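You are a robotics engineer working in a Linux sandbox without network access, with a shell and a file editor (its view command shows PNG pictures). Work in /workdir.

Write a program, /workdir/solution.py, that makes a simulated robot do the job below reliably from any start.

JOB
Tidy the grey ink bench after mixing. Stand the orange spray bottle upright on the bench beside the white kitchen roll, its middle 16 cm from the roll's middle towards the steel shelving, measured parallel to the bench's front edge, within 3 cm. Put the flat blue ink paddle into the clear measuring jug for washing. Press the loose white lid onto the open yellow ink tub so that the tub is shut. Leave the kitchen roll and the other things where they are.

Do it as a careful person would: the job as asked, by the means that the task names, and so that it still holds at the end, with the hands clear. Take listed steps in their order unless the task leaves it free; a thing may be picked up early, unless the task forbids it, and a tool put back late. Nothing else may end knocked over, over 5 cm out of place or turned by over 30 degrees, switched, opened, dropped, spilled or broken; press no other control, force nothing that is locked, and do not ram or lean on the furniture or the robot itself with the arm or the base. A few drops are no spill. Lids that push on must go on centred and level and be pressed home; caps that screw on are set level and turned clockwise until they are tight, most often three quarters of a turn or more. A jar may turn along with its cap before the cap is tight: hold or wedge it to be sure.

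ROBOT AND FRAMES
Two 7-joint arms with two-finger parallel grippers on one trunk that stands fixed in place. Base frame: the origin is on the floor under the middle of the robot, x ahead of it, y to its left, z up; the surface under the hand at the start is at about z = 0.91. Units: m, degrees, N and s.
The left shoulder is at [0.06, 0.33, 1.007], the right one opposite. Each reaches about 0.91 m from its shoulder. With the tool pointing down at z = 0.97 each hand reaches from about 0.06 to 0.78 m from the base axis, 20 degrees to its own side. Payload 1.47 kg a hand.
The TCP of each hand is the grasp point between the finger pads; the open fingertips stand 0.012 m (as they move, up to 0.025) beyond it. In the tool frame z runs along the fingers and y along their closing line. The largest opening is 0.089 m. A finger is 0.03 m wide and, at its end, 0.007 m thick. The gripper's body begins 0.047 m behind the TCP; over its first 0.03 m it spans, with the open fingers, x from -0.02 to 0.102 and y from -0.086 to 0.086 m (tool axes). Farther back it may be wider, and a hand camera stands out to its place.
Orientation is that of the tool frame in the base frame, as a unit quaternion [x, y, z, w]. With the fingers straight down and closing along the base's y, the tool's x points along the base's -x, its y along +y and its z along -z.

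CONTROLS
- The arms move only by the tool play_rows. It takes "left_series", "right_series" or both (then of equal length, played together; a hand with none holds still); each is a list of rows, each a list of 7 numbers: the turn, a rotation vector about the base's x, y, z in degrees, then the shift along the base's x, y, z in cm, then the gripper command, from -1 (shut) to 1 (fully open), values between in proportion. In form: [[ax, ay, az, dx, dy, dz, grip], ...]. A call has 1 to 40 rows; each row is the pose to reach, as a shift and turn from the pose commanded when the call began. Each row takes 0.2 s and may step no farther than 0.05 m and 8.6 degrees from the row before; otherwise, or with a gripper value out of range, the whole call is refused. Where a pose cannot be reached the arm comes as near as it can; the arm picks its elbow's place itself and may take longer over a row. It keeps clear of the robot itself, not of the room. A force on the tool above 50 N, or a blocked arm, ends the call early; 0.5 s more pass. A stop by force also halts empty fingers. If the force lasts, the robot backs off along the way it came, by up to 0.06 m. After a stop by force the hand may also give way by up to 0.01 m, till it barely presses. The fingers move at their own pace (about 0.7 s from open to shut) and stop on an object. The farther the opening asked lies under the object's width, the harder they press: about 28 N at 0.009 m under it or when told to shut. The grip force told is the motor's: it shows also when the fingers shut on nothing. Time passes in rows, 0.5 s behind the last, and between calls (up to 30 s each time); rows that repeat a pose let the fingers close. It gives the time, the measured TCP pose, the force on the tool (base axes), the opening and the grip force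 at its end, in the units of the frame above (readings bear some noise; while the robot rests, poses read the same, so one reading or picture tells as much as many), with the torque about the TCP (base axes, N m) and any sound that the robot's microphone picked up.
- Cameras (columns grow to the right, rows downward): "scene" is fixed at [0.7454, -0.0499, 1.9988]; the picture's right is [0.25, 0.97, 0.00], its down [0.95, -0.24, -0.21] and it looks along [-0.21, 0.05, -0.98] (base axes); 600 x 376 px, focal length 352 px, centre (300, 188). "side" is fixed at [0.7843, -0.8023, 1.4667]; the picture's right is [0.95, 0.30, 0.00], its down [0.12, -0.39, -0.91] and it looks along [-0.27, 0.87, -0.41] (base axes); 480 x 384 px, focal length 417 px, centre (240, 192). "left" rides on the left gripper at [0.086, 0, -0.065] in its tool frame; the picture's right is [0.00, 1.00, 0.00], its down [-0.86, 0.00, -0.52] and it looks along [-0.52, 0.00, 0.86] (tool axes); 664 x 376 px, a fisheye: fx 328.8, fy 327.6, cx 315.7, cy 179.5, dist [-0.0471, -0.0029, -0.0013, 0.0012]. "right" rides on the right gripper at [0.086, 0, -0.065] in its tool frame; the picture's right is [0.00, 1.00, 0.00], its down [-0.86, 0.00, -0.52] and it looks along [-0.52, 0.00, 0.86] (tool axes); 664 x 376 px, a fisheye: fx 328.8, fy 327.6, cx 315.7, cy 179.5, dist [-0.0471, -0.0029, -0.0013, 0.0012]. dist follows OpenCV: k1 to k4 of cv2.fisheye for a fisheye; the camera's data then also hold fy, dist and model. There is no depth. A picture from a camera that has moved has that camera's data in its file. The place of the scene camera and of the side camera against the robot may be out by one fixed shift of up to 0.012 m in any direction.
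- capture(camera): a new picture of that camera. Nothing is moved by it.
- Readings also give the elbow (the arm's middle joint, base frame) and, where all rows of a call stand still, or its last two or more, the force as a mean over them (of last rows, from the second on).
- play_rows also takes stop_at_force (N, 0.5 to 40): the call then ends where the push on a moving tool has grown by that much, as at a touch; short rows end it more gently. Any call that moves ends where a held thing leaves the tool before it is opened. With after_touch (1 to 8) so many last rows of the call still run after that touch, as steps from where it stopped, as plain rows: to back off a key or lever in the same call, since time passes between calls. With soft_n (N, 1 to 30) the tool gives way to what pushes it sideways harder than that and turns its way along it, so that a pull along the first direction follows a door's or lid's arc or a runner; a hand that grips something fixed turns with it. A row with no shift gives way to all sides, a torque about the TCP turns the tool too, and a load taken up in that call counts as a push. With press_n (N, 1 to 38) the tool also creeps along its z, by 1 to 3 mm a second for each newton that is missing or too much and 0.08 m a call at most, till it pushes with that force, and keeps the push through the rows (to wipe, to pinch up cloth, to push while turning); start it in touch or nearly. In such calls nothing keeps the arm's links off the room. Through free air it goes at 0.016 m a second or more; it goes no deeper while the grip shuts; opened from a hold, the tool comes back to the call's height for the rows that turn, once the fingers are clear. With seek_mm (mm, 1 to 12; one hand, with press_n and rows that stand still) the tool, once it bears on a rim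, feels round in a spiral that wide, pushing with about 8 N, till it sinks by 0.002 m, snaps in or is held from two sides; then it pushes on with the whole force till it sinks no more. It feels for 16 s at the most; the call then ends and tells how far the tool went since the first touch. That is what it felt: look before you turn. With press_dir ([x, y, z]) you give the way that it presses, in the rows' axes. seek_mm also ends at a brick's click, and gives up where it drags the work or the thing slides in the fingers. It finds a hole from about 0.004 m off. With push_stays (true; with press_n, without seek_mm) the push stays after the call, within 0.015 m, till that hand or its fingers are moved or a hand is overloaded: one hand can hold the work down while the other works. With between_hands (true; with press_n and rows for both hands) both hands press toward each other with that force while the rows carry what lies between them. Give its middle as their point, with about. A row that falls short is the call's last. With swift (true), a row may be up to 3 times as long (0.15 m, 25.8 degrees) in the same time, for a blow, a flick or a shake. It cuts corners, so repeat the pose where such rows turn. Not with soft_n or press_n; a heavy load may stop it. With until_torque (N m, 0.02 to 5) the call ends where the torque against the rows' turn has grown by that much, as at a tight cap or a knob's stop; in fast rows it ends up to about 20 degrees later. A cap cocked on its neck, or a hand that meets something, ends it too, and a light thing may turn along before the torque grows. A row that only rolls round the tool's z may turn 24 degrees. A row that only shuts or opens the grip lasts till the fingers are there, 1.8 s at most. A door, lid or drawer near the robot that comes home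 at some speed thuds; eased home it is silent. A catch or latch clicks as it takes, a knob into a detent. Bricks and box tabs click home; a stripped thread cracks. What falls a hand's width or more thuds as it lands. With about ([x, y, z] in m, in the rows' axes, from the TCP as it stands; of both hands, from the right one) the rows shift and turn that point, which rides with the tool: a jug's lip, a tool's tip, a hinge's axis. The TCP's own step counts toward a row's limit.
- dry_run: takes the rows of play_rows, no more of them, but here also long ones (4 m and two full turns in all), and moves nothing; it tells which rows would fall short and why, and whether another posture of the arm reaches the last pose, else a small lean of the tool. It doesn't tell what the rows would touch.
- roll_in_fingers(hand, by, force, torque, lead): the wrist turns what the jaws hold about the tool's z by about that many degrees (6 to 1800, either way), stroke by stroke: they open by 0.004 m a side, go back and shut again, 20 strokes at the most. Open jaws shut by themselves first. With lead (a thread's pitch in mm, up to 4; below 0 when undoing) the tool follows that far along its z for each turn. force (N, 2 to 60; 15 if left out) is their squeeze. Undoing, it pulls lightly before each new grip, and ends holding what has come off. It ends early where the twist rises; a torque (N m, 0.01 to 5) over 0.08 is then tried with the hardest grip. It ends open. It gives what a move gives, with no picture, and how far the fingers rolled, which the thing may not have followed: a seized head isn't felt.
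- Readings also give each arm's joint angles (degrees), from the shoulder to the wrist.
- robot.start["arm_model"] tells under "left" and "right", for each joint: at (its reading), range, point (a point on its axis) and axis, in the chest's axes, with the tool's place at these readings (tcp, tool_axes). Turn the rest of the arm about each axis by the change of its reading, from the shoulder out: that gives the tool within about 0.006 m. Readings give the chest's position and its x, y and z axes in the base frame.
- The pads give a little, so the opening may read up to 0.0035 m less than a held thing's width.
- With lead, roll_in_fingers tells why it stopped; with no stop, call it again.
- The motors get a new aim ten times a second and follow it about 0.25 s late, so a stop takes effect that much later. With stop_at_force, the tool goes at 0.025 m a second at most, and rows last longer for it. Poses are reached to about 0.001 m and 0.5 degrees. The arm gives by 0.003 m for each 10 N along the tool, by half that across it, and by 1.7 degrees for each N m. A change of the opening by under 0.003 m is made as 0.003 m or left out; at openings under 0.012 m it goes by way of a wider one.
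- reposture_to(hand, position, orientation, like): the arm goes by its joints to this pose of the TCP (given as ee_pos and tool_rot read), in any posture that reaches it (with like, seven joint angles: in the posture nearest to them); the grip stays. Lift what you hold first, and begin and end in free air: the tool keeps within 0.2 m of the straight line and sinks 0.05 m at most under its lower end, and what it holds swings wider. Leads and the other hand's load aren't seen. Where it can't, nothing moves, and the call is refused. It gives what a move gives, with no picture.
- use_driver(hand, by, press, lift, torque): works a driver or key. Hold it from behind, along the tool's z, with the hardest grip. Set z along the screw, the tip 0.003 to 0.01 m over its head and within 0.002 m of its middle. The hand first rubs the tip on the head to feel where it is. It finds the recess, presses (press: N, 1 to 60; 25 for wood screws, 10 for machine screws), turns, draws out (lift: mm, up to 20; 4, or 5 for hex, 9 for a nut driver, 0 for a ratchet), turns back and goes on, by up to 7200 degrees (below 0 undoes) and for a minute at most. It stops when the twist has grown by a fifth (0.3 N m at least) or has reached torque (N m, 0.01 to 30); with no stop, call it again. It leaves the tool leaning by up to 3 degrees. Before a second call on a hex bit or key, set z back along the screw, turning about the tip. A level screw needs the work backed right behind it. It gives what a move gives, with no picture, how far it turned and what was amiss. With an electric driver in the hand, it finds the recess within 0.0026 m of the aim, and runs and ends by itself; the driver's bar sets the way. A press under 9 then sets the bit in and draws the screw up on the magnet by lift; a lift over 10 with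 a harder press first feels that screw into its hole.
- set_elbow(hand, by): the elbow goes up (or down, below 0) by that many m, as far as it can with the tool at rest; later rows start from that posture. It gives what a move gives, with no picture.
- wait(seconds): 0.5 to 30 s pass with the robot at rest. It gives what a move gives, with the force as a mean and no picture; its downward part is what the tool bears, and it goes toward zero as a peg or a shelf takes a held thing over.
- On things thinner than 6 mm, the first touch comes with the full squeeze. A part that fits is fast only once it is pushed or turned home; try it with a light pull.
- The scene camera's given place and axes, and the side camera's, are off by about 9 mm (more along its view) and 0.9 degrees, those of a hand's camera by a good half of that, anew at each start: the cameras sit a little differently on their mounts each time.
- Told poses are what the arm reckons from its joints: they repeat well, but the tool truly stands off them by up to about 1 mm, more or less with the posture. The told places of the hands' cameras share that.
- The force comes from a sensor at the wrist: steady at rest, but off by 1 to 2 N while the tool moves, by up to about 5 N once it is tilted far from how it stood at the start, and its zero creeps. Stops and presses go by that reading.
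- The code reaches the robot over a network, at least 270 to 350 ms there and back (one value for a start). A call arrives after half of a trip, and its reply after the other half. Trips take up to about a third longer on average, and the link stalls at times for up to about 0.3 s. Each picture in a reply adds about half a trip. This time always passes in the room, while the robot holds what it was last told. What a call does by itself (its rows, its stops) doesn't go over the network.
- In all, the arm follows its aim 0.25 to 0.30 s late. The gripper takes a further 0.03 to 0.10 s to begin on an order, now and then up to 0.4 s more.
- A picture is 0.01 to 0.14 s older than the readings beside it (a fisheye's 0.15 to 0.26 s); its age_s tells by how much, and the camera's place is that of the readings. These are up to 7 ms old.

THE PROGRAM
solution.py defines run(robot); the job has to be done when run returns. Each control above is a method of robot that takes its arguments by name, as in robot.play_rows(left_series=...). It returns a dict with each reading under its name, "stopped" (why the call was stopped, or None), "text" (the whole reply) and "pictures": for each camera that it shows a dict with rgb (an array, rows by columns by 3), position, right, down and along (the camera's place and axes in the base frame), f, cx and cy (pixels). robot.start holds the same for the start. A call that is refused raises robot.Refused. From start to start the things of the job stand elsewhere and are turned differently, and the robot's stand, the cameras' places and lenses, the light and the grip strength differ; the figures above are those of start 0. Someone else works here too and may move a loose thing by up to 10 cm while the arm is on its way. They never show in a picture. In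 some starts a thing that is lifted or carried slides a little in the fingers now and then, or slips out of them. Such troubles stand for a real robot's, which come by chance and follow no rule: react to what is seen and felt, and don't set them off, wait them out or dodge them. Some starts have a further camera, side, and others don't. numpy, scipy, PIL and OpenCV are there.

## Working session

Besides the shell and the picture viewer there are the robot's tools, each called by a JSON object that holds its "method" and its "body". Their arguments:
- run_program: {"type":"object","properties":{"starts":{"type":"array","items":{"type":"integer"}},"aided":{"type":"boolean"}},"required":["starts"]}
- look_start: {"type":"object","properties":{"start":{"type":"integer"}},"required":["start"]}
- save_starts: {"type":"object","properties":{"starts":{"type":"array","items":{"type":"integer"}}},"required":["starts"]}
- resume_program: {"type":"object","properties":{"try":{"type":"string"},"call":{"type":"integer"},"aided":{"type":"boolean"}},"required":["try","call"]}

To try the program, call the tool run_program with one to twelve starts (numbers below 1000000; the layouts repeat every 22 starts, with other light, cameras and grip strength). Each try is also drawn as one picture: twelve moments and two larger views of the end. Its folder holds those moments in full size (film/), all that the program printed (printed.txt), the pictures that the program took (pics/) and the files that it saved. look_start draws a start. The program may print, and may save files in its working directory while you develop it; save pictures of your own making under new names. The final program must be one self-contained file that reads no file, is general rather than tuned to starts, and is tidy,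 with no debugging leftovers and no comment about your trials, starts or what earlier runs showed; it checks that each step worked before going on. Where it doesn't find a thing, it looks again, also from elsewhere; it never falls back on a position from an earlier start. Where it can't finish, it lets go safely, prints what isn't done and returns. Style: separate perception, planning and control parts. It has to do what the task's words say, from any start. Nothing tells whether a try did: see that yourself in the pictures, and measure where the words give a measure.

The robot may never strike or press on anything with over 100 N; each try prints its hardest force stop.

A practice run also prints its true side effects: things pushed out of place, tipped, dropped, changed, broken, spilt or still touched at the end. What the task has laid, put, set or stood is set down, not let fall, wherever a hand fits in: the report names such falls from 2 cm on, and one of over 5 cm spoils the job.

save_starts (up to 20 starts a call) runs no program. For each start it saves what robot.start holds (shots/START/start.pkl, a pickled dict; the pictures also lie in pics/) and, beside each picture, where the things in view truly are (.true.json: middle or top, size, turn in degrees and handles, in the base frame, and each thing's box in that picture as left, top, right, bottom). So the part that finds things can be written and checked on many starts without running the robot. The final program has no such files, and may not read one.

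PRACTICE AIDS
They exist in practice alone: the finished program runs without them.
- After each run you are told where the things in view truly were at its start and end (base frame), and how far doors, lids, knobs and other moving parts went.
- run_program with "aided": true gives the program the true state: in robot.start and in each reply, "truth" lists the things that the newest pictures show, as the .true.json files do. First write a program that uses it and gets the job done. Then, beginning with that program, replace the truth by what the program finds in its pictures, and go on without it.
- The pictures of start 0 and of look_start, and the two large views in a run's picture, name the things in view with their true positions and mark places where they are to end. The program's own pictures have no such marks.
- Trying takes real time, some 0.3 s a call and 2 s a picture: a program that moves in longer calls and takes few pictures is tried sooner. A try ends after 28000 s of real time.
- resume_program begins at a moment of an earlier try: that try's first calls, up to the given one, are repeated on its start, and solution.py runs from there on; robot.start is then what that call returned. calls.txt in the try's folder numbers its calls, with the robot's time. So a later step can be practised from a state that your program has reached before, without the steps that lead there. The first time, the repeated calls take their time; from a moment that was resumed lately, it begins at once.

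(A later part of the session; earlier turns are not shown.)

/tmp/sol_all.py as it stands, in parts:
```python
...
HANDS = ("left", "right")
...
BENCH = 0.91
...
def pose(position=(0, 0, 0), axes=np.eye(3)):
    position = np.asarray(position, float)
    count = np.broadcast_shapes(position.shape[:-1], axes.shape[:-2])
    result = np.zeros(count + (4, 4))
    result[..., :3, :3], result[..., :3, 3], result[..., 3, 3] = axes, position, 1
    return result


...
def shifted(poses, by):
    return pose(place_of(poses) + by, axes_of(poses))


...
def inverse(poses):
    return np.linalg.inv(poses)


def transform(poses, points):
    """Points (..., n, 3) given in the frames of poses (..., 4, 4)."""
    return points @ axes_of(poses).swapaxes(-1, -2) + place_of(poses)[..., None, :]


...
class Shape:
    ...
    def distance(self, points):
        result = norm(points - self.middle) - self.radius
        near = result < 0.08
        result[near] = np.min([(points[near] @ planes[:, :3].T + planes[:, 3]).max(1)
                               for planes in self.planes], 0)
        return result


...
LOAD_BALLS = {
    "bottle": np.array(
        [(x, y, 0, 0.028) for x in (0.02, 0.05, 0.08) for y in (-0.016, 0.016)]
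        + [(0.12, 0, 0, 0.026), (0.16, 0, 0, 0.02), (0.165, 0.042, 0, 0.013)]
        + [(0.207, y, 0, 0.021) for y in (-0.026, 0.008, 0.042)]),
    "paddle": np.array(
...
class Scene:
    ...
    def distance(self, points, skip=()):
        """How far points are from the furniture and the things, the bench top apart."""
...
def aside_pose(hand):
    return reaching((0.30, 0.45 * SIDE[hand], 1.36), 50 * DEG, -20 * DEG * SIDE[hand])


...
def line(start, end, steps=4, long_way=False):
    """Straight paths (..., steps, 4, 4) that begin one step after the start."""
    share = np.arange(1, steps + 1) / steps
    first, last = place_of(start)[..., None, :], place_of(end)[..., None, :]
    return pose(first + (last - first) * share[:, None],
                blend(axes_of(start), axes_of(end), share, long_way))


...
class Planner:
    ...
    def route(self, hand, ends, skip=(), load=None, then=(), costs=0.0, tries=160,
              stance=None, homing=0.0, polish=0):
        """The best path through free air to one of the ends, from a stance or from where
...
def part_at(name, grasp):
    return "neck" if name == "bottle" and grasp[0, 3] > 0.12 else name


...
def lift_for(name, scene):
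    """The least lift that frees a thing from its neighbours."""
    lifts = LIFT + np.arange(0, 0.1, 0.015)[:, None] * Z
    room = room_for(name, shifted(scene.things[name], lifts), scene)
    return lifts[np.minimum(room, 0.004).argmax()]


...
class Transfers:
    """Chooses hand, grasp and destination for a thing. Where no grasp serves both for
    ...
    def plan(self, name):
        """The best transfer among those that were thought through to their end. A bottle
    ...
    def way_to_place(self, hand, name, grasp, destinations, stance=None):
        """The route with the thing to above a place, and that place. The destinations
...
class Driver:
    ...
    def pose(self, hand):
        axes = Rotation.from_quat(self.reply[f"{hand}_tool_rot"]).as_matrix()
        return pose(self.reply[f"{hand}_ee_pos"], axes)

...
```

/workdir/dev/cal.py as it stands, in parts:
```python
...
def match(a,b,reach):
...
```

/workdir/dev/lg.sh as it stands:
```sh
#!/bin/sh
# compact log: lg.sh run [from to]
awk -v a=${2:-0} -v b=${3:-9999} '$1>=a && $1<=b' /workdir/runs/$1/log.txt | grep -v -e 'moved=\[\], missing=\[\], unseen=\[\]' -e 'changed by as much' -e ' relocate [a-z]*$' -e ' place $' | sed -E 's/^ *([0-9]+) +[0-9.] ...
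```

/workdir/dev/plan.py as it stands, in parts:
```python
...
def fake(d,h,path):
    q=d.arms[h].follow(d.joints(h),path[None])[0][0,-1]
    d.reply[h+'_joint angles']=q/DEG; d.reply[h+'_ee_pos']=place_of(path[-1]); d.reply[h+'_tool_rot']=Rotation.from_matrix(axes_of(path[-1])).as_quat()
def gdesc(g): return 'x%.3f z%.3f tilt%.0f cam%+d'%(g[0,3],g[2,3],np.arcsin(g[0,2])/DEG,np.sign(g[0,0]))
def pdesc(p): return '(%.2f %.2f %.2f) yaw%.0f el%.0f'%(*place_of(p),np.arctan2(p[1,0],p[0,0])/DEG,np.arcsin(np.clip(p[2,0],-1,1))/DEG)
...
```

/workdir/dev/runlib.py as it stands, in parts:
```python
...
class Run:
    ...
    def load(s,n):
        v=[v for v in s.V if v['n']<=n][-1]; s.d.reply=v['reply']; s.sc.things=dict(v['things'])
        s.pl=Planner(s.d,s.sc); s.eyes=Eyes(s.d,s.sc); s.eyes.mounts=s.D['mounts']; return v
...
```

```bash
cd /workdir; cat src/p2c_lid.py; cat dev/slips.py; cat dev/build.sh; cat dev/tail.py; cat dev/runlib.py
```

```text
# ----- The lid is wider than a gripper opens, so both hands clamp it between them -----

CLAMP_OPENING = 0.045     # half open, the two fingers of a hand cradle the lid's edge
CLAMP_RADIUS = 0.0748     # from the lid's middle to a TCP when its fingers touch
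WIDE = 0.086              # the same where the hands come and go
CLAMP_HEIGHT = fingertip_reach(CLAMP_OPENING) + 0.0012
CARRY_HEIGHT = TUB_HEIGHT + 0.018
LOOK_HEIGHT = TUB_HEIGHT + 0.09    # from here the hands' cameras see the rim past the lid
HOOK_TILT = 7 * DEG
SLIDE_COST = 5.0


def clamp_pose(hand, lids, radius=CLAMP_RADIUS):
    """A hand's pose at the edge of lids whose x axes point to the left hand."""
    outward = SIDE[hand] * X
    return lids @ pose(radius * outward + CLAMP_HEIGHT * Z, axes_from(-Z, outward))


def hooked(tubs, way, beyond, depth, tilt):
    """Lids tilted down to the left hand (way 1) or to the right one (way -1), with their
    low edge that far beyond and below the rim of tubs."""
    edge = way * TUB_RADIUS * X
    low = edge + way * beyond * X + (TUB_HEIGHT - depth) * Z
    return tubs @ pose(low, about(Y, way * tilt)) @ pose(-edge)


def finger_poses(places):
    """Tool poses that point straight down with shut fingertips on a place, variously turned."""
    return pose(places + fingertip_reach(0) * Z,
                about(Z, np.arange(0, 360, 30) * DEG) @ axes_from(-Z, X))


class Clamp(NamedTuple):
    """Where the lid is taken up and where the tub stands, both turned as the hands are."""
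    lid: np.ndarray
    tub: np.ndarray


class Lidding:
    """Plans how the lid gets onto the tub, if need be after being slid to a freer place."""

    def __init__(self, planner):
        self.planner, self.scene = planner, planner.scene

    def legs(self, hand, lids, tubs=None):
        """One hand's way down to the lid and up, and then across to the tub and away."""
        beside, aloft = clamp_pose(hand, lids, WIDE), at_height(lids, CARRY_HEIGHT)
        below = ("tub",) if raised(lids) else ()
        stages = [(line(shifted(beside, 0.09 * Z), beside, 3), below),
                  (clamp_pose(hand, line(lids, aloft, 3)), below)]
        if tubs is not None:
            across = line(aloft, at_height(tubs, CARRY_HEIGHT), 6)
            tilted = np.stack([hooked(tubs, way, 0, 0, HOOK_TILT) for way in (1, 0, -1)], -3)
            away = line(at_height(tubs, LID_SEAT), at_height(tubs, LOOK_HEIGHT))
            stages += [(clamp_pose(hand, np.concatenate([across, tilted], -3)), ("tub",)),
                       (clamp_pose(hand, away, WIDE), ("tub",))]
        return [Leg(paths, CLAMP_OPENING, ("lid", *skip), low=True, alone=True)
                for paths, skip in stages]

    def costs(self, lids, tubs=None, starts=None):
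        """Costs of alternative clamps, for the arms in these postures or in their usual ones."""
        total, bodies = 0, []
        for hand in HANDS:
            legs = self.legs(hand, lids, tubs)
            joints = starts[hand] if starts else self.planner.postures(hand, legs[0].paths[:, 0])
            whole = legs[0]._replace(paths=np.concatenate([leg.paths for leg in legs], 1))
            postures = self.planner.arms[hand].follow(joints, whole.paths)[0]
            bodies.append(self.planner.body(hand, postures, whole))
            total = total + 4 * np.exp(-self.planner.margin(hand, postures) / (8 * DEG))
            for leg in legs:
                joints, cost = self.planner.rate(hand, joints, leg)
                total = total + cost / 4
        (left, sizes), (right, _) = bodies
        links = slice(-len(LINK_BALLS), None)
        apart = [norm(arm[:, :, links, None] - other[:, :, None]) - sizes[links, None] - sizes
                 for arm, other in ((left, right), (right, left))]
        total += crowding(np.min(apart, (0, 2, 3, 4)), 0.012)
        return np.where(total < BLOCKED / 4, total, BLOCKED)

    def free_headings(self, places, height=0.0):
        """For places on the bench, all ways of turning the clamp that leave the hands free."""
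        poses = pose(places[:, None], about(Z, np.arange(-15, 196, 15) * DEG)).reshape(-1, 4, 4)
        free = [self.planner.plausible(hand, clamp_pose(hand, shifted(poses, height * Z), WIDE),
                                       CLAMP_OPENING, ("lid",)) for hand in HANDS]
        return poses[free[0] & free[1]]

    def slides(self):
        """Places to which the lid can be slid in a straight line."""
        here = place_of(self.scene.things["lid"])
        places = grid(around(here, 0.21), 0.02, here[2]).reshape(-1, 3)
        room = room_for("lid", line(pose(here), pose(places), 12), self.scene).min(1)
        least = min(0.01, room_for("lid", pose(here), self.scene))
        return places[(room >= least) & (self.scene.inset(places) > LID_RADIUS - 0.015)]

    def ranked(self, lids, starts=None):
        """The best few clamps that begin at one of these poses, each after its cost."""
        tubs = self.free_headings(place_of(self.scene.things["tub"])[None], TUB_HEIGHT)
        lids = lids[self.planner.random.permutation(len(lids))[:600]]
        if not len(lids):
            return []
        slid = norm(place_of(lids - self.scene.things["lid"]))
        overhang = np.maximum(LID_RADIUS + 0.02 - self.scene.inset(place_of(lids)), 0)
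        sliding = 12 * slid + 60 * overhang
        lids = options(lids, self.costs(lids, starts=starts) + sliding).best(40)
        turned = 1 - lids.poses[:, :3, 0] @ tubs[:, :3, 0].T
        first, last = np.nonzero(turned < 0.8)
        if not len(first):
            return []
        clamps = Clamp(lids.poses[first], tubs[last])
        carried = line(*(at_height(end, CARRY_HEIGHT) for end in clamps), 8)
        costs = (lids.costs[first] + self.costs(*clamps, starts) + 2 * turned[first, last]
                 + crowding(room_for("lid", carried, self.scene, ("tub",)).min(1), 0.005))
        return [(costs[i], Clamp(clamps.lid[i], clamps.tub[i]))
                for i in np.argsort(costs)[:10] if costs[i] < BLOCKED]

    def best_clamp(self, lids):
        """The cost of the best clamp to which both hands find their way, and that clamp."""
        for cost, clamp in self.ranked(lids):
            with suppress(Setback):
                for hand in HANDS:
                    self.way_to_clamp(hand, clamp)
                return cost, clamp
        return BLOCKED, None

    def clamp(self):
        """The best clamp; its lid may lie elsewhere than the lid does now."""
        lid = self.scene.things["lid"]
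        cost, clamp = self.best_clamp(self.free_headings(place_of(lid)[None]))
        if cost > 2 * SLIDE_COST and not raised(lid):
            other_cost, other = self.best_clamp(self.free_headings(self.slides()))
            if other_cost + SLIDE_COST < cost:
                return other
        if cost >= BLOCKED:
            raise Setback("the hands cannot get round the lid")
        return clamp

    def onward(self):
        """The clamp that brings the lid from the hands to the tub."""
        starts = {hand: self.planner.state.joints(hand) for hand in HANDS}
        clamps = self.ranked(self.scene.things["lid"][None], starts)
        if not clamps:
            raise Setback("the hands cannot take the lid to the tub")
        return clamps[0][1]

    def way_to_clamp(self, hand, clamp):
        above = shifted(clamp_pose(hand, clamp.lid, WIDE), 0.09 * Z)
        stance = self.planner.stance(hand)._replace(opening=CLAMP_OPENING)
        return self.planner.route(hand, above, then=self.legs(hand, *clamp), tries=320,
                                  stance=stance).path

    def best_finger(self, start, end):
        """The hand, and its tool poses, for pushing down on the lid from start to end."""
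        choices = []
        for hand in HANDS:
            tools = finger_poses(start)
            joints = self.planner.postures(hand, tools)
            leg = self.finger_leg(tools, end - start)._replace(alone=True)
            choices.append((hand, options(tools).best(4, self.planner.rate(hand, joints, leg)[1])))
        hand, tools = min(choices, key=lambda choice: choice[1].costs.min(initial=BLOCKED))
        if not len(tools.poses):
            raise Setback("no hand can push down on the lid")
        return hand, tools.poses

    def finger_leg(self, tools, slide):
        ends = shifted(tools, slide)
        stages = (shifted(tools, 0.05 * Z), tools, ends, shifted(ends, 0.05 * Z))
        paths = np.concatenate([line(*stage, 3) for stage in zip(stages, stages[1:])], 1)
        return Leg(paths, 0.0, ("lid", "tub") if raised(tools) else ("lid",), low=True)

    def way_to_finger(self, hand, tools, slide):
        leg = self.finger_leg(tools, slide)
        return self.planner.route(hand, shifted(tools, 0.05 * Z), then=[leg]).path
from far2 import *
from plan import pdesc
import re
for f in sorted(glob.glob('/workdir/runs/0*_start*/dev.pkl')):
    d=os.path.dirname(f); L=open(d+'/log.txt').read().split('\n')
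    try: D=pickle.load(open(f,'rb'))
    except Exception: continue
    what=None; ng=None
    for i,l in enumerate(L):
        m=re.match(r' *(\d+) +[\d.]+ +pick (\w+)$',l)
        if m: what=m[2]
        m=re.match(r' *(\d+) +([\d.]+) +grip -> (\w+) 0.0[27]',l)
        if m: tg=float(m[2]); ng=int(m[1])
        if 'bring' in l: what=None
        m=re.match(r' *(\d+) +([\d.]+) +! play_rows.*row (\d+) \((\w+) hand\): the held thing',l)
        if m and what and ng:
            n=int(m[1]); V=D['views']; b=[v for v in V if v['n']<ng][-1]; a=[v for v in V if v['n']>n+3][:4][-1]
            pre=[v for v in V if v['n']<n][-1]
            def t(v,k): return v['truth'][k] if k in v['truth'] else None
            o='%s %s call %d (+%d) row %s dt %.1f'%(os.path.basename(d),what,n,n-ng,m[3],float(m[2])-tg)
            for k in (what,'brush'):
                if t(b,k) and t(a,k): o+=' | %s from %s by %s yaw %d->%d tilt %d'%(k,t(b,k)[0][:2].round(2),np.round((t(a,k)[0]-t(b,k)[0])*100,0),t(b,k)[1],t(a,k)[1],t(a,k)[2])
            print(o.replace('. ',' ').replace('  ',' '))
#!/bin/sh
cd /workdir; cat src/p*.py > solution.py; [ "$1" = final ] || cat dev/tail.py >> solution.py; python -m py_compile solution.py && wc -l solution.py


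# ---- dev only ----
import time, pickle, traceback
np.set_printoptions(precision=4, suppress=True, linewidth=200)
_N={'small spray bottle':'bottle','blue ink paddle':'paddle','measuring jug':'jug','yellow ink tub':'tub','yellow ink tub lid':'lid','kitchen roll':'roll','scrubbing brush':'brush'}
_T={}; _L=open('log.txt','w'); _V=[]; _S={'n':0,'d':None,'depth':0}
def _log(*a):
    print('%3d %6.1f'%(_S['n'],_S['d'].reply['time_s'] if _S['d'] else 0),' '*_S['depth'],*a,file=_L,flush=True)
class _Spy:
    def __init__(s,r): s._r=r; s.start=r.start; s.Refused=r.Refused; s._note(r.start)
    def _note(s,rep):
        for t in rep.get('truth',[]) or []:
            if t['name'] in _N:
                n=_N[t['name']]; c=np.array(t['centre'])
                if n=='jug': a=t['yaw']*DEG; c=c-0.015*np.array([np.cos(a),np.sin(a),0])
                _T[n]=(c,t['yaw'],t['tilt'],_S['n'])
    def __getattr__(s,k):
        f=getattr(s._r,k)
        def g(**kw):
            rep=f(**kw); _S['n']+=1; s._note(rep)
            ex={q:str(v)[:150] for q,v in rep.items() if q=='heard' or 'reach' in q or (q=='stopped' and v)}
            if ex: _log('   !',k,ex)
            return rep
        return g
def _err(n,W):
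    if n not in _T: return ''
    c=transform(W,SHAPES[n].middle[None])[0]
    if n=='jug': c=place_of(W)+0.072*Z
    return 'err%s(age%d)'%(np.round((c-_T[n][0])*1e3,1).tolist(),_S['n']-_T[n][3])
def _pd(p): return '(%.3f %.3f %.3f) yaw%.0f el%.0f'%(*place_of(p),np.arctan2(p[1,0],p[0,0])/DEG,np.arcsin(np.clip(p[2,0],-1,1))/DEG)
def _gd(g): return '(%.3f %.3f %.3f) tilt%.1f cam%+d'%(*place_of(g),np.arcsin(g[0,2])/DEG,np.sign(g[0,0]))
def _wrap(cls,name,after=None,before=None):
    f=getattr(cls,name)
    def g(self,*a,**k):
        if before: _log(name,before(self,*a)); _S['depth']+=1
        t=time.process_time()
        try: r=f(self,*a,**k)
        except Setback as e:
            if before or after: _log(name,'SETBACK',e)
            raise
        finally:
            if before: _S['depth']-=1
        if after:
            o=after(self,r,*a)
            if o: _log(name,'->',o,'[%.1fs]'%(time.process_time()-t))
        return r
    setattr(cls,name,g)
_view=Eyes.view
def _v(self,camera,picture):
    v=_view(self,camera,picture); v.n=_S['n']
    _V.append(dict(n=_S['n'],camera=camera,picture={k:x for k,x in picture.items() if k!='rgb'},reply={k:x for k,x in self.driver.reply.items() if k not in('pictures','truth','arm_model','text')},truth=dict(_T),things=dict(self.scene.things)))
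    return v
Eyes.view=_v
_q=lambda d,h:np.round(d.joints(h)/DEG).astype(int).tolist()
_cert=[]
for _f in('fit_rings','fit_outline'):
    def _mk(f):
        def g(*a,**k):
            r=f(*a,**k); _cert.append(None if r[1] is None else round(float(r[1]),2)); return r
        return g
    globals()[_f]=_mk(globals()[_f])
_chk=Eyes.check; _C={}
def _c(self,views,name,known):
    r=_chk(self,views,name,known); _C[name[:3]]=None if r[1] is None else round(float(r[1]),2); return r
Eyes.check=_c
def _rev(s,r,v,n):
    o='%s %s'%(r,dict(_C)); _C.clear(); return o.replace("'",'')
_wrap(Eyes,'find',lambda s,r,v,names:' '.join('%s %s'%(n,_err(n,s.scene.things[n]) if n in s.scene.things else 'MISSING') for n in names))
_wrap(Eyes,'review',_rev)
_wrap(Eyes,'measure',lambda s,r,v,n:'%s %s %s %s %s'%(n,r,_cert[-1],_pd(s.scene.things[n]),_err(n,s.scene.things[n])))
_wrap(Eyes,'grasp_seen',lambda s,r,v,h,n,g:'%s %s was %s cert %s %s w%.4f'%(n,_gd(r),_gd(g),_cert[-1],_err(n,s.driver.pose(h)@inverse(r)),s.driver.opening(h))+' true tilt %s'%(_T.get(n,[0]*3)[2],))
_wrap(Transfers,'plan',lambda s,r,n:'%s c%.1f %s'%(r.hand,r.cost,_gd(r.grasp)))
_wrap(Lidding,'clamp',lambda s,r:_pd(r.lid)+' '+_pd(r.tub))
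_wrap(Driver,'grip',lambda s,r,h,o:'%s %.4f'%(h,s.opening(h)) if o==0 else None)
_wrap(Driver,'touch',lambda s,r,h,e,*a:'%s dz %.1f F%s %s'%(r,(s.pose(h)-e)[2,3]*1e3,s.force(h),_q(s,h)))
_wrap(Driver,'press',lambda s,r,h,*a:'%s %s F%s'%(r,place_of(s.pose(h)),s.force(h)))
_wrap(Driver,'carry',lambda s,r,*a:None if _S.get('seat') else '%s r%.4f sq%.1f dz%.1f Fz %.1f %.1f'%(_pd(s.clamped()[0]),s.clamped()[1],s.squeeze(),(s.pose('left')-s.pose('right'))[2,3]*1e3,s.force('left')[2],s.force('right')[2]))
_wrap(Worker,'relocate',before=lambda s,n:n)
_wrap(Worker,'tour',before=lambda s:'')
_wrap(Carrier,'pick',before=lambda s,n:n)
_wrap(Carrier,'place',before=lambda s,*a:'')
_wrap(Carrier,'lower',before=lambda s,g:_pd(g))
for _m in('slide','press','bring','deliver'): _wrap(Closer,_m,before=lambda s,*a:'')
_seat=Closer.hook
def _s2(self,tub,way):
    _S['seat']=1; n=_S['n']
    try: r=_seat(self,tub,way)
    finally: _S['seat']=0
    _log('hook',r,way,'calls',_S['n']-n,'borne %.1f'%(self.driver.borne()-self.hanging),_pd(self.things['lid'])); return r
Closer.hook=_s2
_mv=Driver.move
def _m2(self,paths,*a,**k):
    pred={h:self.arms[h].follow(self.joints(h),p.reshape(1,-1,4,4))[0][0,-1] for h,p in paths.items() if p.ndim==3 and len(p)>10}
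    try: _mv(self,paths,*a,**k)
    finally:
        for h,q in pred.items():
            dq=np.abs(q-self.joints(h)).max()/DEG
            if dq>8: _log('   joints off by %.0f'%dq,h,_q(self,h),np.round(q/DEG).astype(int).tolist())
Driver.move=_m2
def _att(action,*a):
    try: action(*a)
    except Setback as e: print('Setback: %s.'%e)
    except Exception: print('BUG',traceback.format_exc()); _log('BUG',traceback.format_exc())
Job.attempt=staticmethod(_att)
def run(robot):
    job=Job(_Spy(robot)); _S['d']=job.worker.driver
    try: job.run()
    except Exception: traceback.print_exc(); _log(traceback.format_exc())
    finally:
        sc=job.worker.scene
        pickle.dump(dict(views=_V,mounts=job.worker.eyes.mounts,room=(sc.front,sc.wall,sc.end),start={k:v for k,v in robot.start.items() if k!='pictures'}),open('dev.pkl','wb'))
        _log('END',{n:_pd(p) for n,p in sc.things.items() if n in('bottle','paddle','lid','roll')},'cpu %.0f'%time.process_time())
from data import *
class Run:
    def __init__(s,name):
        s.f='/workdir/runs/'+name; s.D=pickle.load(open(s.f+'/dev.pkl','rb')); s.V=s.D['views']
        files=[p for p in sorted(glob.glob(s.f+'/pics/*.png'),key=lambda p:int(os.path.basename(p).split('_')[0])) if not os.path.basename(p).startswith('000')]
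        k=0
        for v in s.V:
            if v['n']==0: v['file']=s.f+'/pics/000_%s.png'%v['camera']
            else: v['file']=files[k]; k+=1; assert v['camera'] in v['file']
        r=R(); r.start=dict(s.D['start'],pictures={v['camera']:None for v in s.V}); s.d=Driver(r); s.sc=Scene(); s.sc.front,s.sc.wall,s.sc.end=s.D['room']
    def at(s,*ns): return [v for v in s.V if v['n'] in ns]
    def view(s,v):
        s.d.reply=v['reply']; p=dict(v['picture'],rgb=cv2.imread(v['file'])[...,::-1])
        w=View(v['camera'],p,allballs(s.d),s.D['mounts'].get(v['camera'],np.eye(4)),v['things'].get('jug')); w.rec=v; w.n=v['n']; return w
    def views(s,*ns): return [s.view(v) for v in s.at(*ns)]
    def load(s,n):
        v=[v for v in s.V if v['n']<=n][-1]; s.d.reply=v['reply']; s.sc.things=dict(v['things'])
        s.pl=Planner(s.d,s.sc); s.eyes=Eyes(s.d,s.sc); s.eyes.mounts=s.D['mounts']; return v
def draw(v,name,W,col=(0,255,0),im=None):
    im=v.rgb.copy() if im is None else im
    if name in RINGS: pts=np.vstack([circle(60)*r+h*Z for r,h in RINGS[name]])
    else: pts=rim_points(v,SHAPES[name],W)
    if len(pts):
        for p in v.project(transform(W,pts)): cv2.circle(im,(int(round(p[0])),int(round(p[1]))),1,col,-1)
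    return im
if __name__=='__main__':
    ims=[]
    for a in sys.argv[2:]:
        r,ns=a.split(':'); r=Run(r)
        for v in r.at(*map(int,ns.split(','))):
            im=cv2.imread(v['file'])[...,::-1].copy(); cv2.putText(im,'%d %s'%(v['n'],v['camera']),(5,15),0,0.5,(255,255,0),1); ims.append(im)
    sheet(ims,int(sys.argv[1]))
```

```bash
cd /workdir; python dev/slips.py 2>&1 | tail -50; cat dev/plan.py; cat dev/mkx.py
```

```text
012_start1 bottle call 39 (+2) row 6 dt 0.0 | bottle from [0.87 0.13] by [-0 -0 0.] yaw 91->93 tilt 95 | brush from [0.71 0.11] by [0 0 0.] yaw 89->89 tilt 0
012_start1 bottle call 75 (+2) row 8 dt 0.0 | bottle from [0.86 0.13] by [-1 -1 0.] yaw 93->95 tilt 95 | brush from [0.71 0.11] by [0 0 0.] yaw 89->89 tilt 0
012_start1 bottle call 118 (+2) row 7 dt 0.0 | bottle from [0.86 0.12] by [ 1 -2 0.] yaw 95->103 tilt 95 | brush from [0.71 0.11] by [-1 0 0.] yaw 89->93 tilt 0
014_start0 paddle call 128 (+5) row 1 dt 2.3 | paddle from [0.36 0.08] by [ 0 -1 0.] yaw 90->91 tilt 0 | brush from [ 0.64 -0.01] by [0 0 0.] yaw 89->89 tilt 0
014_start0 paddle call 197 (+1) row 7 dt 0.0 | paddle from [0.45 0.35] by [-0 -0 0.] yaw 88->88 tilt 0 | brush from [ 0.64 -0.01] by [0 0 0.] yaw 89->89 tilt 0
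014_start1 bottle call 70 (+5) row 5 dt 2.5 | bottle from [ 0.61 -0.02] by [2 1 0.] yaw 56->56 tilt 95 | brush from [0.71 0.11] by [0 0 0.] yaw 89->89 tilt 0
014_start1 bottle call 102 (+1) row 7 dt 0.0 | bottle from [ 0.63 -0 ] by [ 1 1 -0.] yaw 56->55 tilt 95 | brush from [0.71 0.11] by [0 0 0.] yaw 89->89 tilt 0
014_start1 bottle call 103 (+2) row 1 dt 3.1 | bottle from [ 0.63 -0 ] by [ 1 1 -0.] yaw 56->55 tilt 95 | brush from [0.71 0.11] by [0 0 0.] yaw 89->89 tilt 0
015_start5 bottle call 71 (+5) row 4 dt 2.4 | bottle from [0.68 0.32] by [0 1 0.] yaw -69->-51 tilt 95 | brush from [0.61 0.14] by [0 0 0.] yaw 89->89 tilt 0
015_start9 bottle call 38 (+1) row 6 dt 0.0 | bottle from [0.87 0.08] by [-0 0 0.] yaw 91->89 tilt 95 | brush from [0.71 0.05] by [0 0 0.] yaw 89->89 tilt 0
015_start9 bottle call 74 (+5) row 6 dt 2.5 | bottle from [0.86 0.08] by [-2 1 0.] yaw 89->70 tilt 95 | brush from [0.71 0.05] by [-7 -2 0.] yaw 89->131 tilt 0
015_start9 paddle call 143 (+1) row 8 dt 0.0 | paddle from [0.52 0.36] by [-1 -0 0.] yaw -81->-71 tilt 0 | brush from [0.64 0.04] by [0 0 0.] yaw 131->131 tilt 0
015_start9 paddle call 168 (+1) row 6 dt 0.0 | paddle from [0.51 0.36] by [0 0 0.] yaw -71->-71 tilt 0 | brush from [0.64 0.04] by [0 0 0.] yaw 131->131 tilt 0
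022_start16 bottle call 205 (+140) row 4 dt 291.6 | bottle from [0.68 0.34] by [-2 -1 0.] yaw 108->111 tilt 95 | brush from [0.71 0.09] by [0 0 0.] yaw 89->89 tilt 0
022_start9 paddle call 107 (+5) row 9 dt 2.2 | paddle from [0.52 0.36] by [-5 2 0.] yaw -81->-94 tilt 0 | brush from [0.71 0.05] by [0 0 0.] yaw 89->89 tilt 0
022_start9 paddle call 170 (+5) row 6 dt 2.1 | paddle from [0.52 0.38] by [-3 -3 0.] yaw 72->75 tilt 0 | brush from [0.71 0.05] by [0 0 0.] yaw 89->89 tilt 0
028_start18 bottle call 35 (+5) row 5 dt 2.1 | bottle from [0.87 0.11] by [ 0 -0 0.] yaw 91->101 tilt 95 | brush from [0.71 0.08] by [-0 -0 0.] yaw 89->92 tilt 0
029_start21 bottle call 66 (+1) row 6 dt 0.0 | bottle from [0.39 0.48] by [-2 1 -0.] yaw 28->21 tilt 95 | brush from [0.61 0.19] by [0 0 0.] yaw 89->89 tilt 0
029_start21 bottle call 95 (+5) row 9 dt 2.1 | bottle from [0.38 0.49] by [ 2 11 0.] yaw 21->46 tilt 95 | brush from [0.61 0.19] by [0 0 0.] yaw 89->89 tilt 0
029_start44 paddle call 106 (+1) row 6 dt 0.0 | paddle from [0.36 0.08] by [-0 0 0.] yaw 90->89 tilt 0 | brush from [ 0.64 -0.01] by [0 0 0.] yaw 89->89 tilt 0
029_start44 paddle call 135 (+5) row 10 dt 2.0 | paddle from [0.36 0.08] by [2 6 0.] yaw 89->75 tilt 0 | brush from [ 0.64 -0.01] by [0 0 0.] yaw 89->89 tilt 0
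029_start47 bottle call 31 (+1) row 6 dt 0.0 | bottle from [0.82 0.13] by [-1 0 0.] yaw 91->91 tilt 95 | brush from [0.66 0.1 ] by [0 0 0.] yaw 89->89 tilt 0
031_start50 bottle call 35 (+5) row 5 dt 2.1 | bottle from [0.77 0.12] by [-0 2 0.] yaw 91->99 tilt 95 | brush from [0.61 0.1 ] by [-13 -6  0.] yaw 89->-180 tilt 0
031_start50 bottle call 85 (+5) row 9 dt 2.2 | bottle from [0.76 0.14] by [-4 1 -0.] yaw 99->108 tilt 95 | brush from [0.48 0.04] by [0 0 0.] yaw -180->-180 tilt 0
031_start53 bottle call 35 (+5) row 20 dt 2.8 | bottle from [0.87 0.08] by [-11 15  0.] yaw 91->68 tilt 95 | brush from [0.71 0.05] by [0 0 0.] yaw 89->89 tilt 0
from data import *
def setup(f):
    D=pickle.load(open(f+'/survey.pkl','rb')); r=R(); r.start=D['start']; d=Driver(r); sc=Scene(); sc.__dict__=pickle.load(open(f+'/scene.pkl','rb'))
    d.reply=dict(D['log'][0][3]); pl=Planner(d,sc)
    for h in HANDS: fake(d,h,line(d.pose(h),aside_pose(h),8))
    return d,sc,pl
def fake(d,h,path):
    q=d.arms[h].follow(d.joints(h),path[None])[0][0,-1]
    d.reply[h+'_joint angles']=q/DEG; d.reply[h+'_ee_pos']=place_of(path[-1]); d.reply[h+'_tool_rot']=Rotation.from_matrix(axes_of(path[-1])).as_quat()
def gdesc(g): return 'x%.3f z%.3f tilt%.0f cam%+d'%(g[0,3],g[2,3],np.arcsin(g[0,2])/DEG,np.sign(g[0,0]))
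def pdesc(p): return '(%.2f %.2f %.2f) yaw%.0f el%.0f'%(*place_of(p),np.arctan2(p[1,0],p[0,0])/DEG,np.arcsin(np.clip(p[2,0],-1,1))/DEG)
if __name__=='__main__':
  for f in [FOLD[int(a)] for a in sys.argv[1:]] or FOLD[:11]:
    d,sc,pl=setup(f); tr=Transfers(pl)
    for name in('bottle','paddle'):
        for k in range(3):
            t=time.time()
            try:
                P=tr.plan(name); h,g=P.hand,P.grasp
                fake(d,h,P.path); T=sc.things[name]@g; leg=Leg(None,APPROACH_OPENING[name],(name,),low=True)
                fake(d,h,line(d.pose(h),T)); room=pl.room_at(h,pl.stance(h),leg); fake(d,h,line(T,shifted(T,lift_for(name,sc))))
                w,Q=tr.way_to_place(h,name,g,P.destinations); fake(d,h,w.path); fake(d,h,line(d.pose(h),Q@g)); room2=pl.room_at(h,pl.stance(h),leg); q=d.joints(h)
                fake(d,h,line(d.pose(h),backed(Q@g,BACK_OFF))); sc.things[name]=Q
                fake(d,h,pl.route(h,aside_pose(h),homing=1).path)
            except Setback as e: print(f[-3:],name,e); break
            print(f[-3:],name,h,'c%.1f w%.1f'%(P.cost,w.cost),gdesc(g),'room %.0f'%(room*1e3),'->',pdesc(Q),'room %.0f'%(room2*1e3),np.round(q/DEG).astype(int),np.round(d.joints(h)/DEG).astype(int),'t%.1f'%(time.time()-t))
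            if abs(Q[2,0])>0.5: break
    pickle.dump(sc.__dict__,open(f+'/scene2.pkl','wb'))
import sys,pickle,glob
M=pickle.load(open('/workdir/runs/%s/dev.pkl'%sys.argv[1],'rb'))
s=''.join(open(f).read() for f in sorted(glob.glob('/workdir/src/p*.py')))
s+='\nMOUNTS=%r\nROOM=%r\n'%({k:v.tolist() for k,v in M['mounts'].items()},tuple(map(float,M['room'])))+open(sys.argv[2]).read()
open('/workdir/solution.py','w').write(s)
```

```bash
cd /workdir; W=200 dev/lg.sh 031_start50 20 60 | grep -v -e ' carry '; ls runs/031_start50 | head -20; sed -n 28,40p runs/031_start50/calls.txt | cut -c1-260; cd dev; python runlib.py 3 031_start50:31,32,33,34,37,38,39,40,41
```

```text
20 find bottle err[0.8,1.8,0.2] paddle err[-0.6,-1.2,-0.5] brush err[-2.8,1.1,0.0] tub err[0.2,-0.5,-0.5] roll err[-1.1,-1.0,0.0] lid err[-1.1,-1.3,-0.2] jug err[0.2,0.9,0.0] 
20 pick bottle
20  plan left c25.2 (.085 .000 .003) tilt20.0 cam+1 
25  m bottle True 0.92 (.655 .126 .942) yaw2 el-5 err[0.1,0.9,0.2] 
27  m bottle True 1.0 (.654 .126 .942) yaw2 el-5 err[-0.6,0.8,0.2] 
29  m bottle True 1.0 (.654 .125 .942) yaw2 el-5 err[-0.6,0.6,0.2] 
30  grip left .0792 
34  seen bottle (.084 -.002 .003) tilt20.3 cam+1 was (.084 -.001 .003) tilt19.9 cam+1 cert 0.98 err[-0.8,0.6,-0.5] w.0792 tt 95 
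35     ! play_rows {'stopped': 'stopped in row 5 (left hand): the held thing left the tool
35     joints off by 78 left [21,32,-6,65,-9,71,10] [23,-38,-42,143,-11,62,-68]
35  place SETBACK a move was cut short: stopped in row 5 (left hand): the held thing left the tool
41 find bottle err[0.1,1.8,-0.8] 
47  m bottle True 0.97 (.651 .135 .942) yaw8 el-5 err[-0.5,1.3,-0.8] 
48 pick bottle
48  plan left c25.2 (.085 .000 .000) tilt15.0 cam+1 
54  review Review(moved=[brush],missing=[],unseen=[]) {pad: 0.99,bru: 0.32,tub: 0.81,rol: 0.84,lid: 0.87,jug: 0.37,bot: 0.96} 
60   m brush True 0.63 (.476 .039 .910) yaw177 el0 err[-0.9,-2.2,0.0] 
calls.txt
dev.pkl
film
film.png
log.txt
pics
printed.txt
solution.py
28 108.2 s play_rows
29 108.5 s capture
30 110.7 s play_rows
31 112.8 s play_rows
32 113.0 s capture
33 113.5 s capture
34 113.9 s capture
35 118.4 s play_rows
36 122.1 s play_rows
37 127.6 s play_rows
38 127.8 s capture
39 128.3 s capture
40 128.8 s capture
```

View /workdir/dev/a.png

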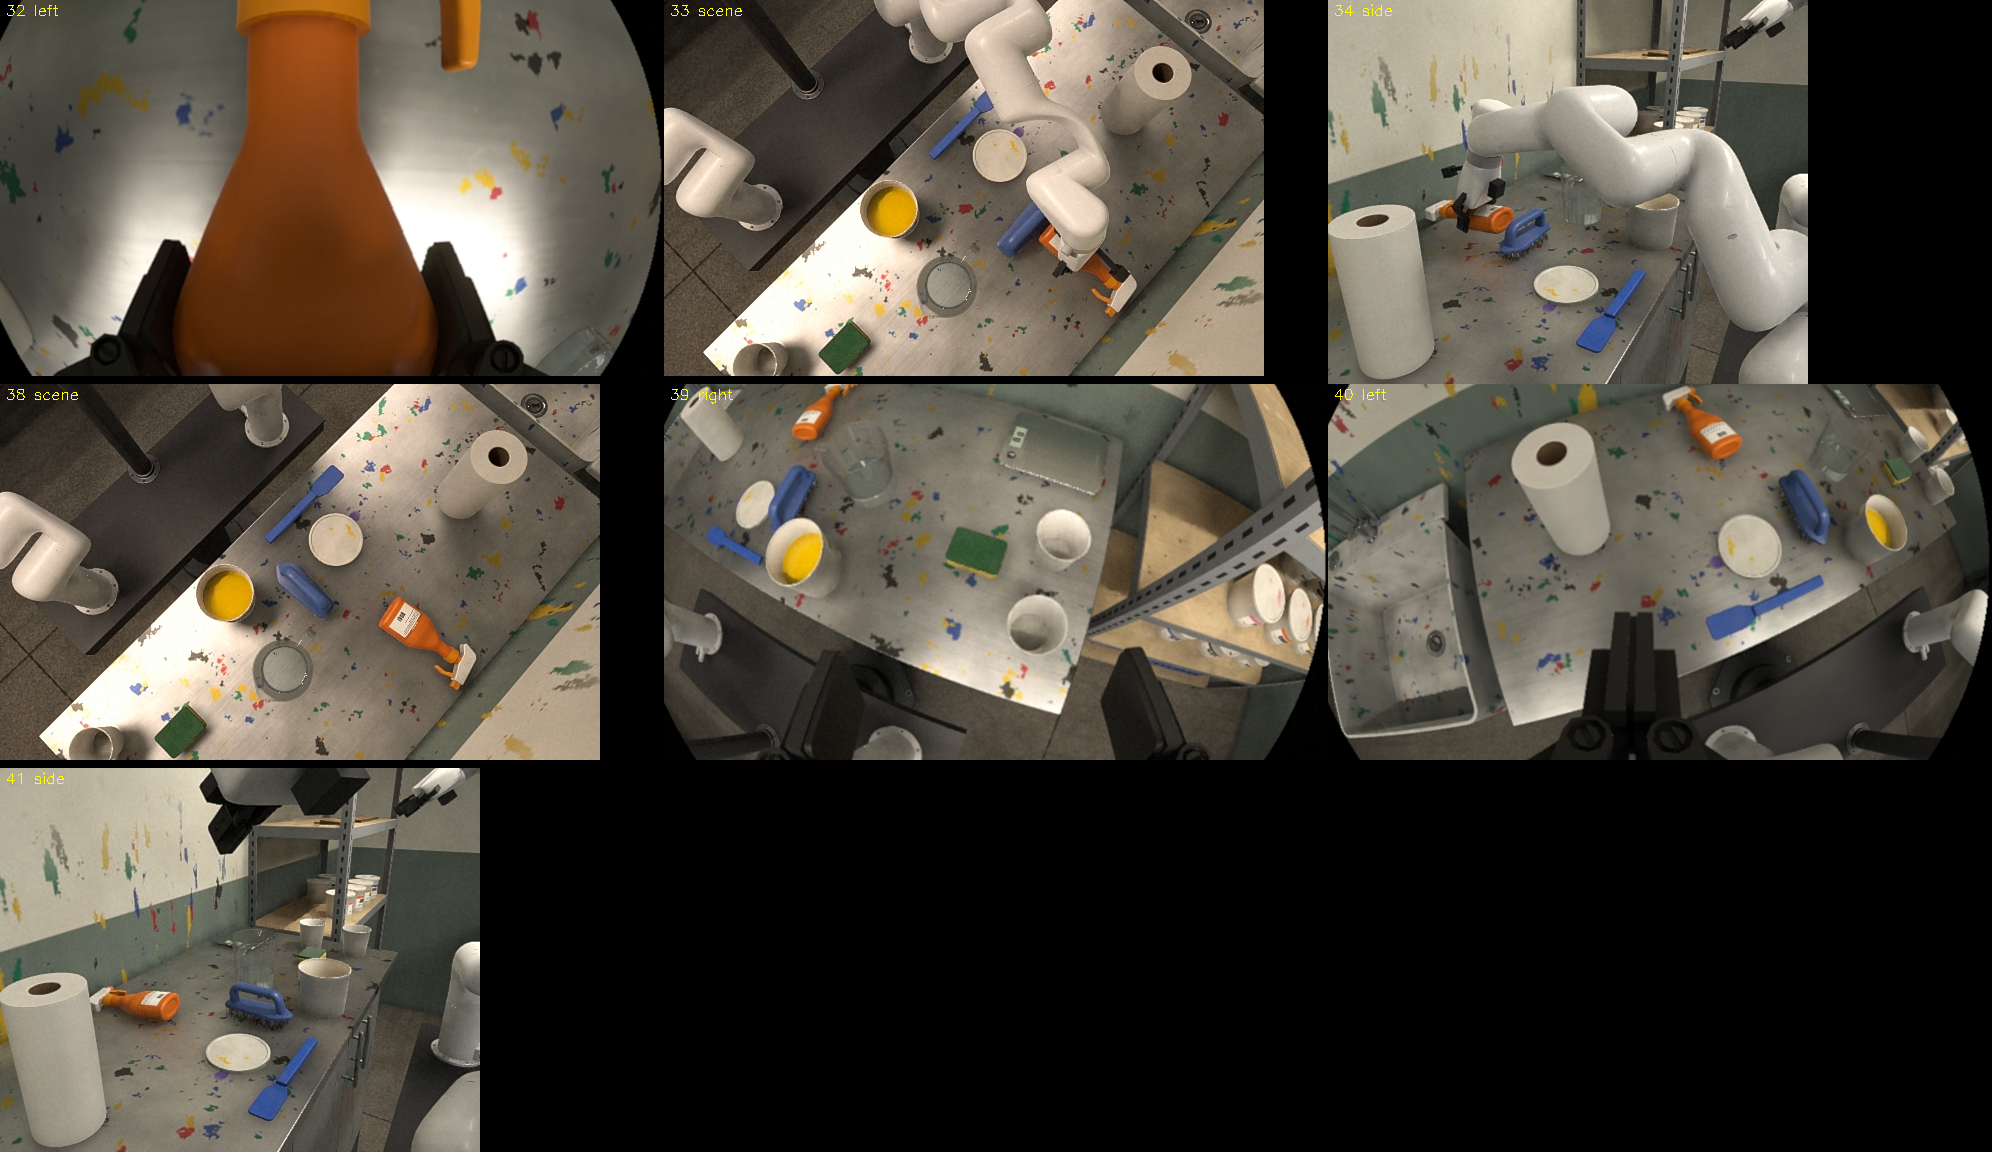

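```bash
cd /workdir; cat dev/data.py; cat dev/far2.py; cat dev/t9.py; ls runs | tr '\n' ' ' | cut -c1-3000
```

```text
import sys,pickle,glob,time,os
import numpy as np
np.set_printoptions(precision=4,suppress=True,linewidth=190)
def load_src(parts=None):
    g={}
    fs=sorted(glob.glob('/workdir/src/p*.py'))
    src=''.join(open(f).read() for f in fs)
    open('/tmp/sol_all.py','w').write(src)
    sys.path.insert(0,'/tmp'); import sol_all; return sol_all
S=load_src()
globals().update({k:v for k,v in vars(S).items() if not k.startswith('__')})
class R: pass
NAMES={'small spray bottle':'bottle','blue ink paddle':'paddle','measuring jug':'jug','yellow ink tub':'tub','yellow ink tub lid':'lid','kitchen roll':'roll','scrubbing brush':'brush','ink bench worktop':'bench'}
def truths(T):
    T=T.values() if isinstance(T,dict) else T
    o={NAMES[t['name']]:t for t in T if t['name'] in NAMES}
    if 'jug' in o:
        j=o['jug']; a=j['yaw']*DEG; j['axis']=np.array(j['centre'])-0.015*np.array([np.cos(a),np.sin(a),0])
    return o
def allballs(d):
    b=[d.balls(h) for h in HANDS]; return np.vstack([x[0] for x in b]),np.r_[b[0][1],b[1][1]]
def survey(folder,cal=True):
    D=pickle.load(open(folder+'/survey.pkl','rb')); r=R(); r.start=D['start']; d=Driver(r)
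    mf=folder+'/mounts.pkl'; M=pickle.load(open(mf,'rb')) if cal and os.path.exists(mf) else {}
    V=[]
    for c,p in r.start['pictures'].items(): V.append(View(c,p,allballs(d),M.get(c,np.eye(4)))); V[-1].tag='start'
    for t,c,p,st in D['log']:
        d.reply=st; V.append(View(c,p,allballs(d),M.get(c,np.eye(4)))); V[-1].tag=t
    return V,truths(D['truth'])
FOLD=sorted(glob.glob('/workdir/runs/011_*'))+[f'/workdir/runs/010_start{i}' for i in (0,1,3,4,9)]
def sheet(ims,cols,name='/workdir/dev/a.png',size=None):
    if size: ims=[cv2.resize(i,size,interpolation=cv2.INTER_AREA) for i in ims]
    ims=[np.dstack([i]*3) if i.ndim==2 else i for i in ims]
    h=max(i.shape[0] for i in ims); w=max(i.shape[1] for i in ims)
    W=np.zeros((h*(-(-len(ims)//cols)),w*cols,3),np.uint8)
    for k,i in enumerate(ims): W[h*(k//cols):h*(k//cols)+i.shape[0],w*(k%cols):w*(k%cols)+i.shape[1]]=np.clip(i,0,255)
    cv2.imwrite(name,W[...,::-1])
from runlib import *
def lying(x,y,heading,face=1):
    W=on_bench(0,0,heading*DEG)@LYING['bottle'][face]; m=SHAPES['bottle'].middle_at(W)
    return shifted(W,(np.array([x,y,0])-m)*(1,1,0))
def scene19():
    r=Run('027_start14'); r.load(22); t=r.sc.things
    t['bottle']=lying(.82,.28,-160); t['brush']=on_bench(.56,.09,128*DEG); t['jug']=on_bench(.812,.035,-96*DEG)
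    t['paddle']=on_bench(.47,.40,58*DEG)@LYING['paddle'][0]; t['tub']=on_bench(.39,-.01); t['lid']=on_bench(.42,.20); t['roll']=on_bench(.62,.50)
    return r
if __name__=='__main__':
  r14=Run('027_start14'); r14.load(22)
  for r in (r14,scene19()):
   name='bottle'; T=Transfers(r.pl); W=r.sc.things[name]; print(place_of(W),W[:3,0])
   for hand in HANDS:
    for roll in (-1,1):
     for lean in (0,-10,10,-18,18,-25,25):
      out=[]
      for tilt in np.arange(-40,51,10):
        g=pose(.085*X)@pose(axes=about(X,lean*DEG))@pose(-0.003*Z*(lean!=0),grasp_axes(Y,tilt*DEG,1,roll)); tool=W@g
        assert tool[2,2]<0
        wr=norm(place_of(backed(tool,.247))-r.d.arms[hand].shoulder)
        if wr>.74: continue
        j=r.pl.postures(hand,tool[None]); o='%d:%.2f'%(tilt,wr)
        for leg in T.legs(name,tool[None],np.array([LIFT]))[1:]:
            q,miss=r.d.arms[hand].follow(j,leg.paths); c,rad=r.pl.body(hand,q,leg); gap=r.pl.gaps(c,rad,leg,None)
            o+='/%s%.0f,%.0f'%('!' if miss.max()>.002 else '',q[0,:,3].min()/DEG,gap.min()*1e3)
        out.append(o)
      if out: print(' ',hand,roll,lean,' '.join(out))
from far2 import *
from plan import fake,gdesc,pdesc
import re
runs={}
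for f in sorted(glob.glob('/workdir/runs/0*_start*/dev.pkl')):
    d=os.path.dirname(f); k=int(d.split('start')[1])%22
    m=[l for l in open(d+'/log.txt') if re.match(r' *\d+ +[\d.]+ +clamp',l)]
    if m: runs[k]=(os.path.basename(d),int(m[0].split()[0]))
part=int(sys.argv[1]); rng=np.random.default_rng(part)
for k in sorted(runs)[part::2]:
    name,n=runs[k]
    try: r=Run(name); r.load(n)
    except Exception as e: print(k,name,'skip',repr(e)[:50]); continue
    for h in HANDS: fake(r.d,h,r.pl.route(h,aside_pose(h),homing=1).path)
    L=Lidding(r.pl); base=dict(r.sc.things); out=[]
    if 'lid' not in base or 'tub' not in base: print(k,'no lid'); continue
    for trial in range(9):
        r.sc.things.update(base); what=''
        if trial:
            what=('lid','tub')[trial%2]
            for _ in range(200):
                a=rng.uniform(0,7); P=shifted(base[what],rng.uniform(.05,.1)*np.array([np.cos(a),np.sin(a),0]))
                if r.sc.inset(place_of(P))>0.07 and r.sc.distance(place_of(P)+circle(24)*.068+0.006*Z,(what,)).min()>0.003: break
            else: continue
            r.sc.things[what]=P
        try:
            c=L.clamp(); s=norm(place_of(c.lid-r.sc.things['lid'])); out.append('%.0f/%.0f'%(s*100,np.arctan2(c.lid[1,0],c.lid[0,0])/DEG))
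            if s>0.001:
                top=place_of(r.sc.things['lid'])+LID_HEIGHT*Z; sl=place_of(c.lid-r.sc.things['lid'])
                h,tools=L.best_finger(top,top+sl); L.way_to_finger(h,tools,sl)
        except Setback as e: out.append('FAIL(%s lid%s tub%s)'%(str(e)[:18],place_of(r.sc.things['lid'])[:2].round(2),place_of(r.sc.things['tub'])[:2].round(2)))
    print(k,name,' '.join(out),flush=True)
003_start0 004_start0 005_start0 006_start0 007_start0 008_start0 009_start0 010_start0 010_start1 010_start10 010_start2 010_start3 010_start4 010_start5 010_start6 010_start7 010_start8 010_start9 011_start110 011_start111 011_start112 011_start113 011_start114 011_start115 011_start116 011_start117 011_start118 011_start119 011_start120 012_start0 012_start1 013_start12 013_start2 014_start0 014_start1 014_start2 014_start3 015_start10 015_start11 015_start4 015_start5 015_start6 015_start7 015_start8 015_start9 016_start4 017_start5 018_start5 019_start5 020_start5 021_start5 022_start11 022_start16 022_start4 022_start9 023_start4 024_start4 025_start4 026_start4 027_start12 027_start13 027_start14 027_start15 028_start14 028_start17 028_start18 028_start19 029_start20 029_start21 029_start44 029_start45 029_start46 029_start47 029_start48 029_start49 030_start44 031_start43 031_start50 031_start51 031_start52 031_start53 031_start54 031_start55 031_start60 
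```

```bash
cd /workdir; cp -r src src_bak4; cat > dev/t10.py <<'EOF'
from far2 import *
from plan import fake,gdesc,pdesc
import re
runs={}
for f in sorted(glob.glob('/workdir/runs/0[2-9]*_start*/dev.pkl')+glob.glob('/workdir/runs/01[45]*_start*/dev.pkl')):
    d=os.path.dirname(f); k=int(d.split('start')[1])%22
    m=[l for l in open(d+'/log.txt') if re.match(r' *\d+ +[\d.]+ +pick bottle',l)]
    if m and 'find bottle' in open(d+'/log.txt').read()[:400]: runs[k]=(os.path.basename(d),int(m[0].split()[0]))
def profile(sc,name,poses):
    b=LOAD_BALLS[name]; c=transform(poses,b[:,:3]); below=c*(1,1,0)+(BENCH+.03)*Z
    return (sc.distance(below,(name,))-b[:,3]).min(-1),(c[...,2]-b[:,3]).min(-1)-BENCH
if __name__=='__main__':
  part=int(sys.argv[1]); ks=[int(a) for a in sys.argv[2:]] or sorted(runs)
  for k in ks[part::2]:
    name,n=runs[k]; r=Run(name); r.load(n); sc,d,pl=r.sc,r.d,r.pl
    for h in HANDS: fake(d,h,pl.route(h,aside_pose(h),homing=1).path)
    tr=Transfers(pl); t=time.time(); W=sc.things['bottle']
    try:
        P=tr.plan('bottle'); h,g=P.hand,P.grasp
        if part_at('bottle',g)=='neck': print(k,name,'drag'); continue
        fake(d,h,P.path); T=W@g; lift=lift_for('bottle',sc)
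        fake(d,h,line(d.pose(h),T)); fake(d,h,line(T,shifted(T,lift)))
        w,Q=tr.way_to_place(h,'bottle',g,P.destinations)
    except Setback as e: print(k,name,e); continue
    room,hh=profile(sc,'bottle',np.concatenate([W[None],shifted(W,lift)[None],w.path@inverse(g)]))
    print(k,name,pdesc(W),h,'c%.1f w%.1f'%(P.cost,w.cost),gdesc(g),'lift',lift,'->',pdesc(Q),'t%.0f'%(time.time()-t))
    print('    room',' '.join('%3.0f'%(x*1e3) for x in room)); print('    high',' '.join('%3.0f'%(x*1e3) for x in hh),flush=True)
EOF
cd dev; export OMP_NUM_THREADS=1; python t10.py 0 > /tmp/a0 2>&1 & python t10.py 1 > /tmp/a1 2>&1; wait; cat /tmp/a0 /tmp/a1
```

```text
(no output)
```

```bash
cd /workdir; head -c 600 runs/031_start50/log.txt; cat dev/lg.sh
```

```text
  0    0.0  tour 
 20   63.6  find -> bottle err[0.8, 1.8, 0.2](age0) paddle err[-0.6, -1.2, -0.5](age0) brush err[-2.8, 1.1, 0.0](age3) tub err[0.2, -0.5, -0.5](age0) roll err[-1.1, -1.0, 0.0](age0) lid err[-1.1, -1.3, -0.2](age3) jug err[0.2, 0.9, 0.0](age0) [15.0s]
 20   63.6  pick bottle
 20   63.6   plan -> left c25.2 (0.085 0.000 0.003) tilt20.0 cam+1 [11.8s]
 25  100.9   review -> Review(moved=[], missing=[], unseen=[]) {bot: 0.92, pad: 0.98, bru: 0.63, tub: 0.82, rol: 0.84, lid: 0.87, jug: 0.36} [0.5s]
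 25  100.9   measure -> bottle True 0.92 (0.655 0.126 0.942) yaw2 el-5 err[0.1, 0.9,#!/bin/sh
# compact log: lg.sh run [from to]
awk -v a=${2:-0} -v b=${3:-9999} '$1>=a && $1<=b' /workdir/runs/$1/log.txt | grep -v -e 'moved=\[\], missing=\[\], unseen=\[\]' -e 'changed by as much' -e ' relocate [a-z]*$' -e ' place $' | sed -E 's/^ *([0-9]+) +[0-9.]+ /\1/; s/\(age[0-9]*\)//g; s/\[[0-9.]+s\]//; s/ -> / /; s/; the commanded pose.*//; s/0\.([0-9]{3})/.\1/g; s/true tilt/tt/; s/grasp_seen/seen/; s/measure/m/; s/, /,/g' | cut -c1-${W:-170}
```

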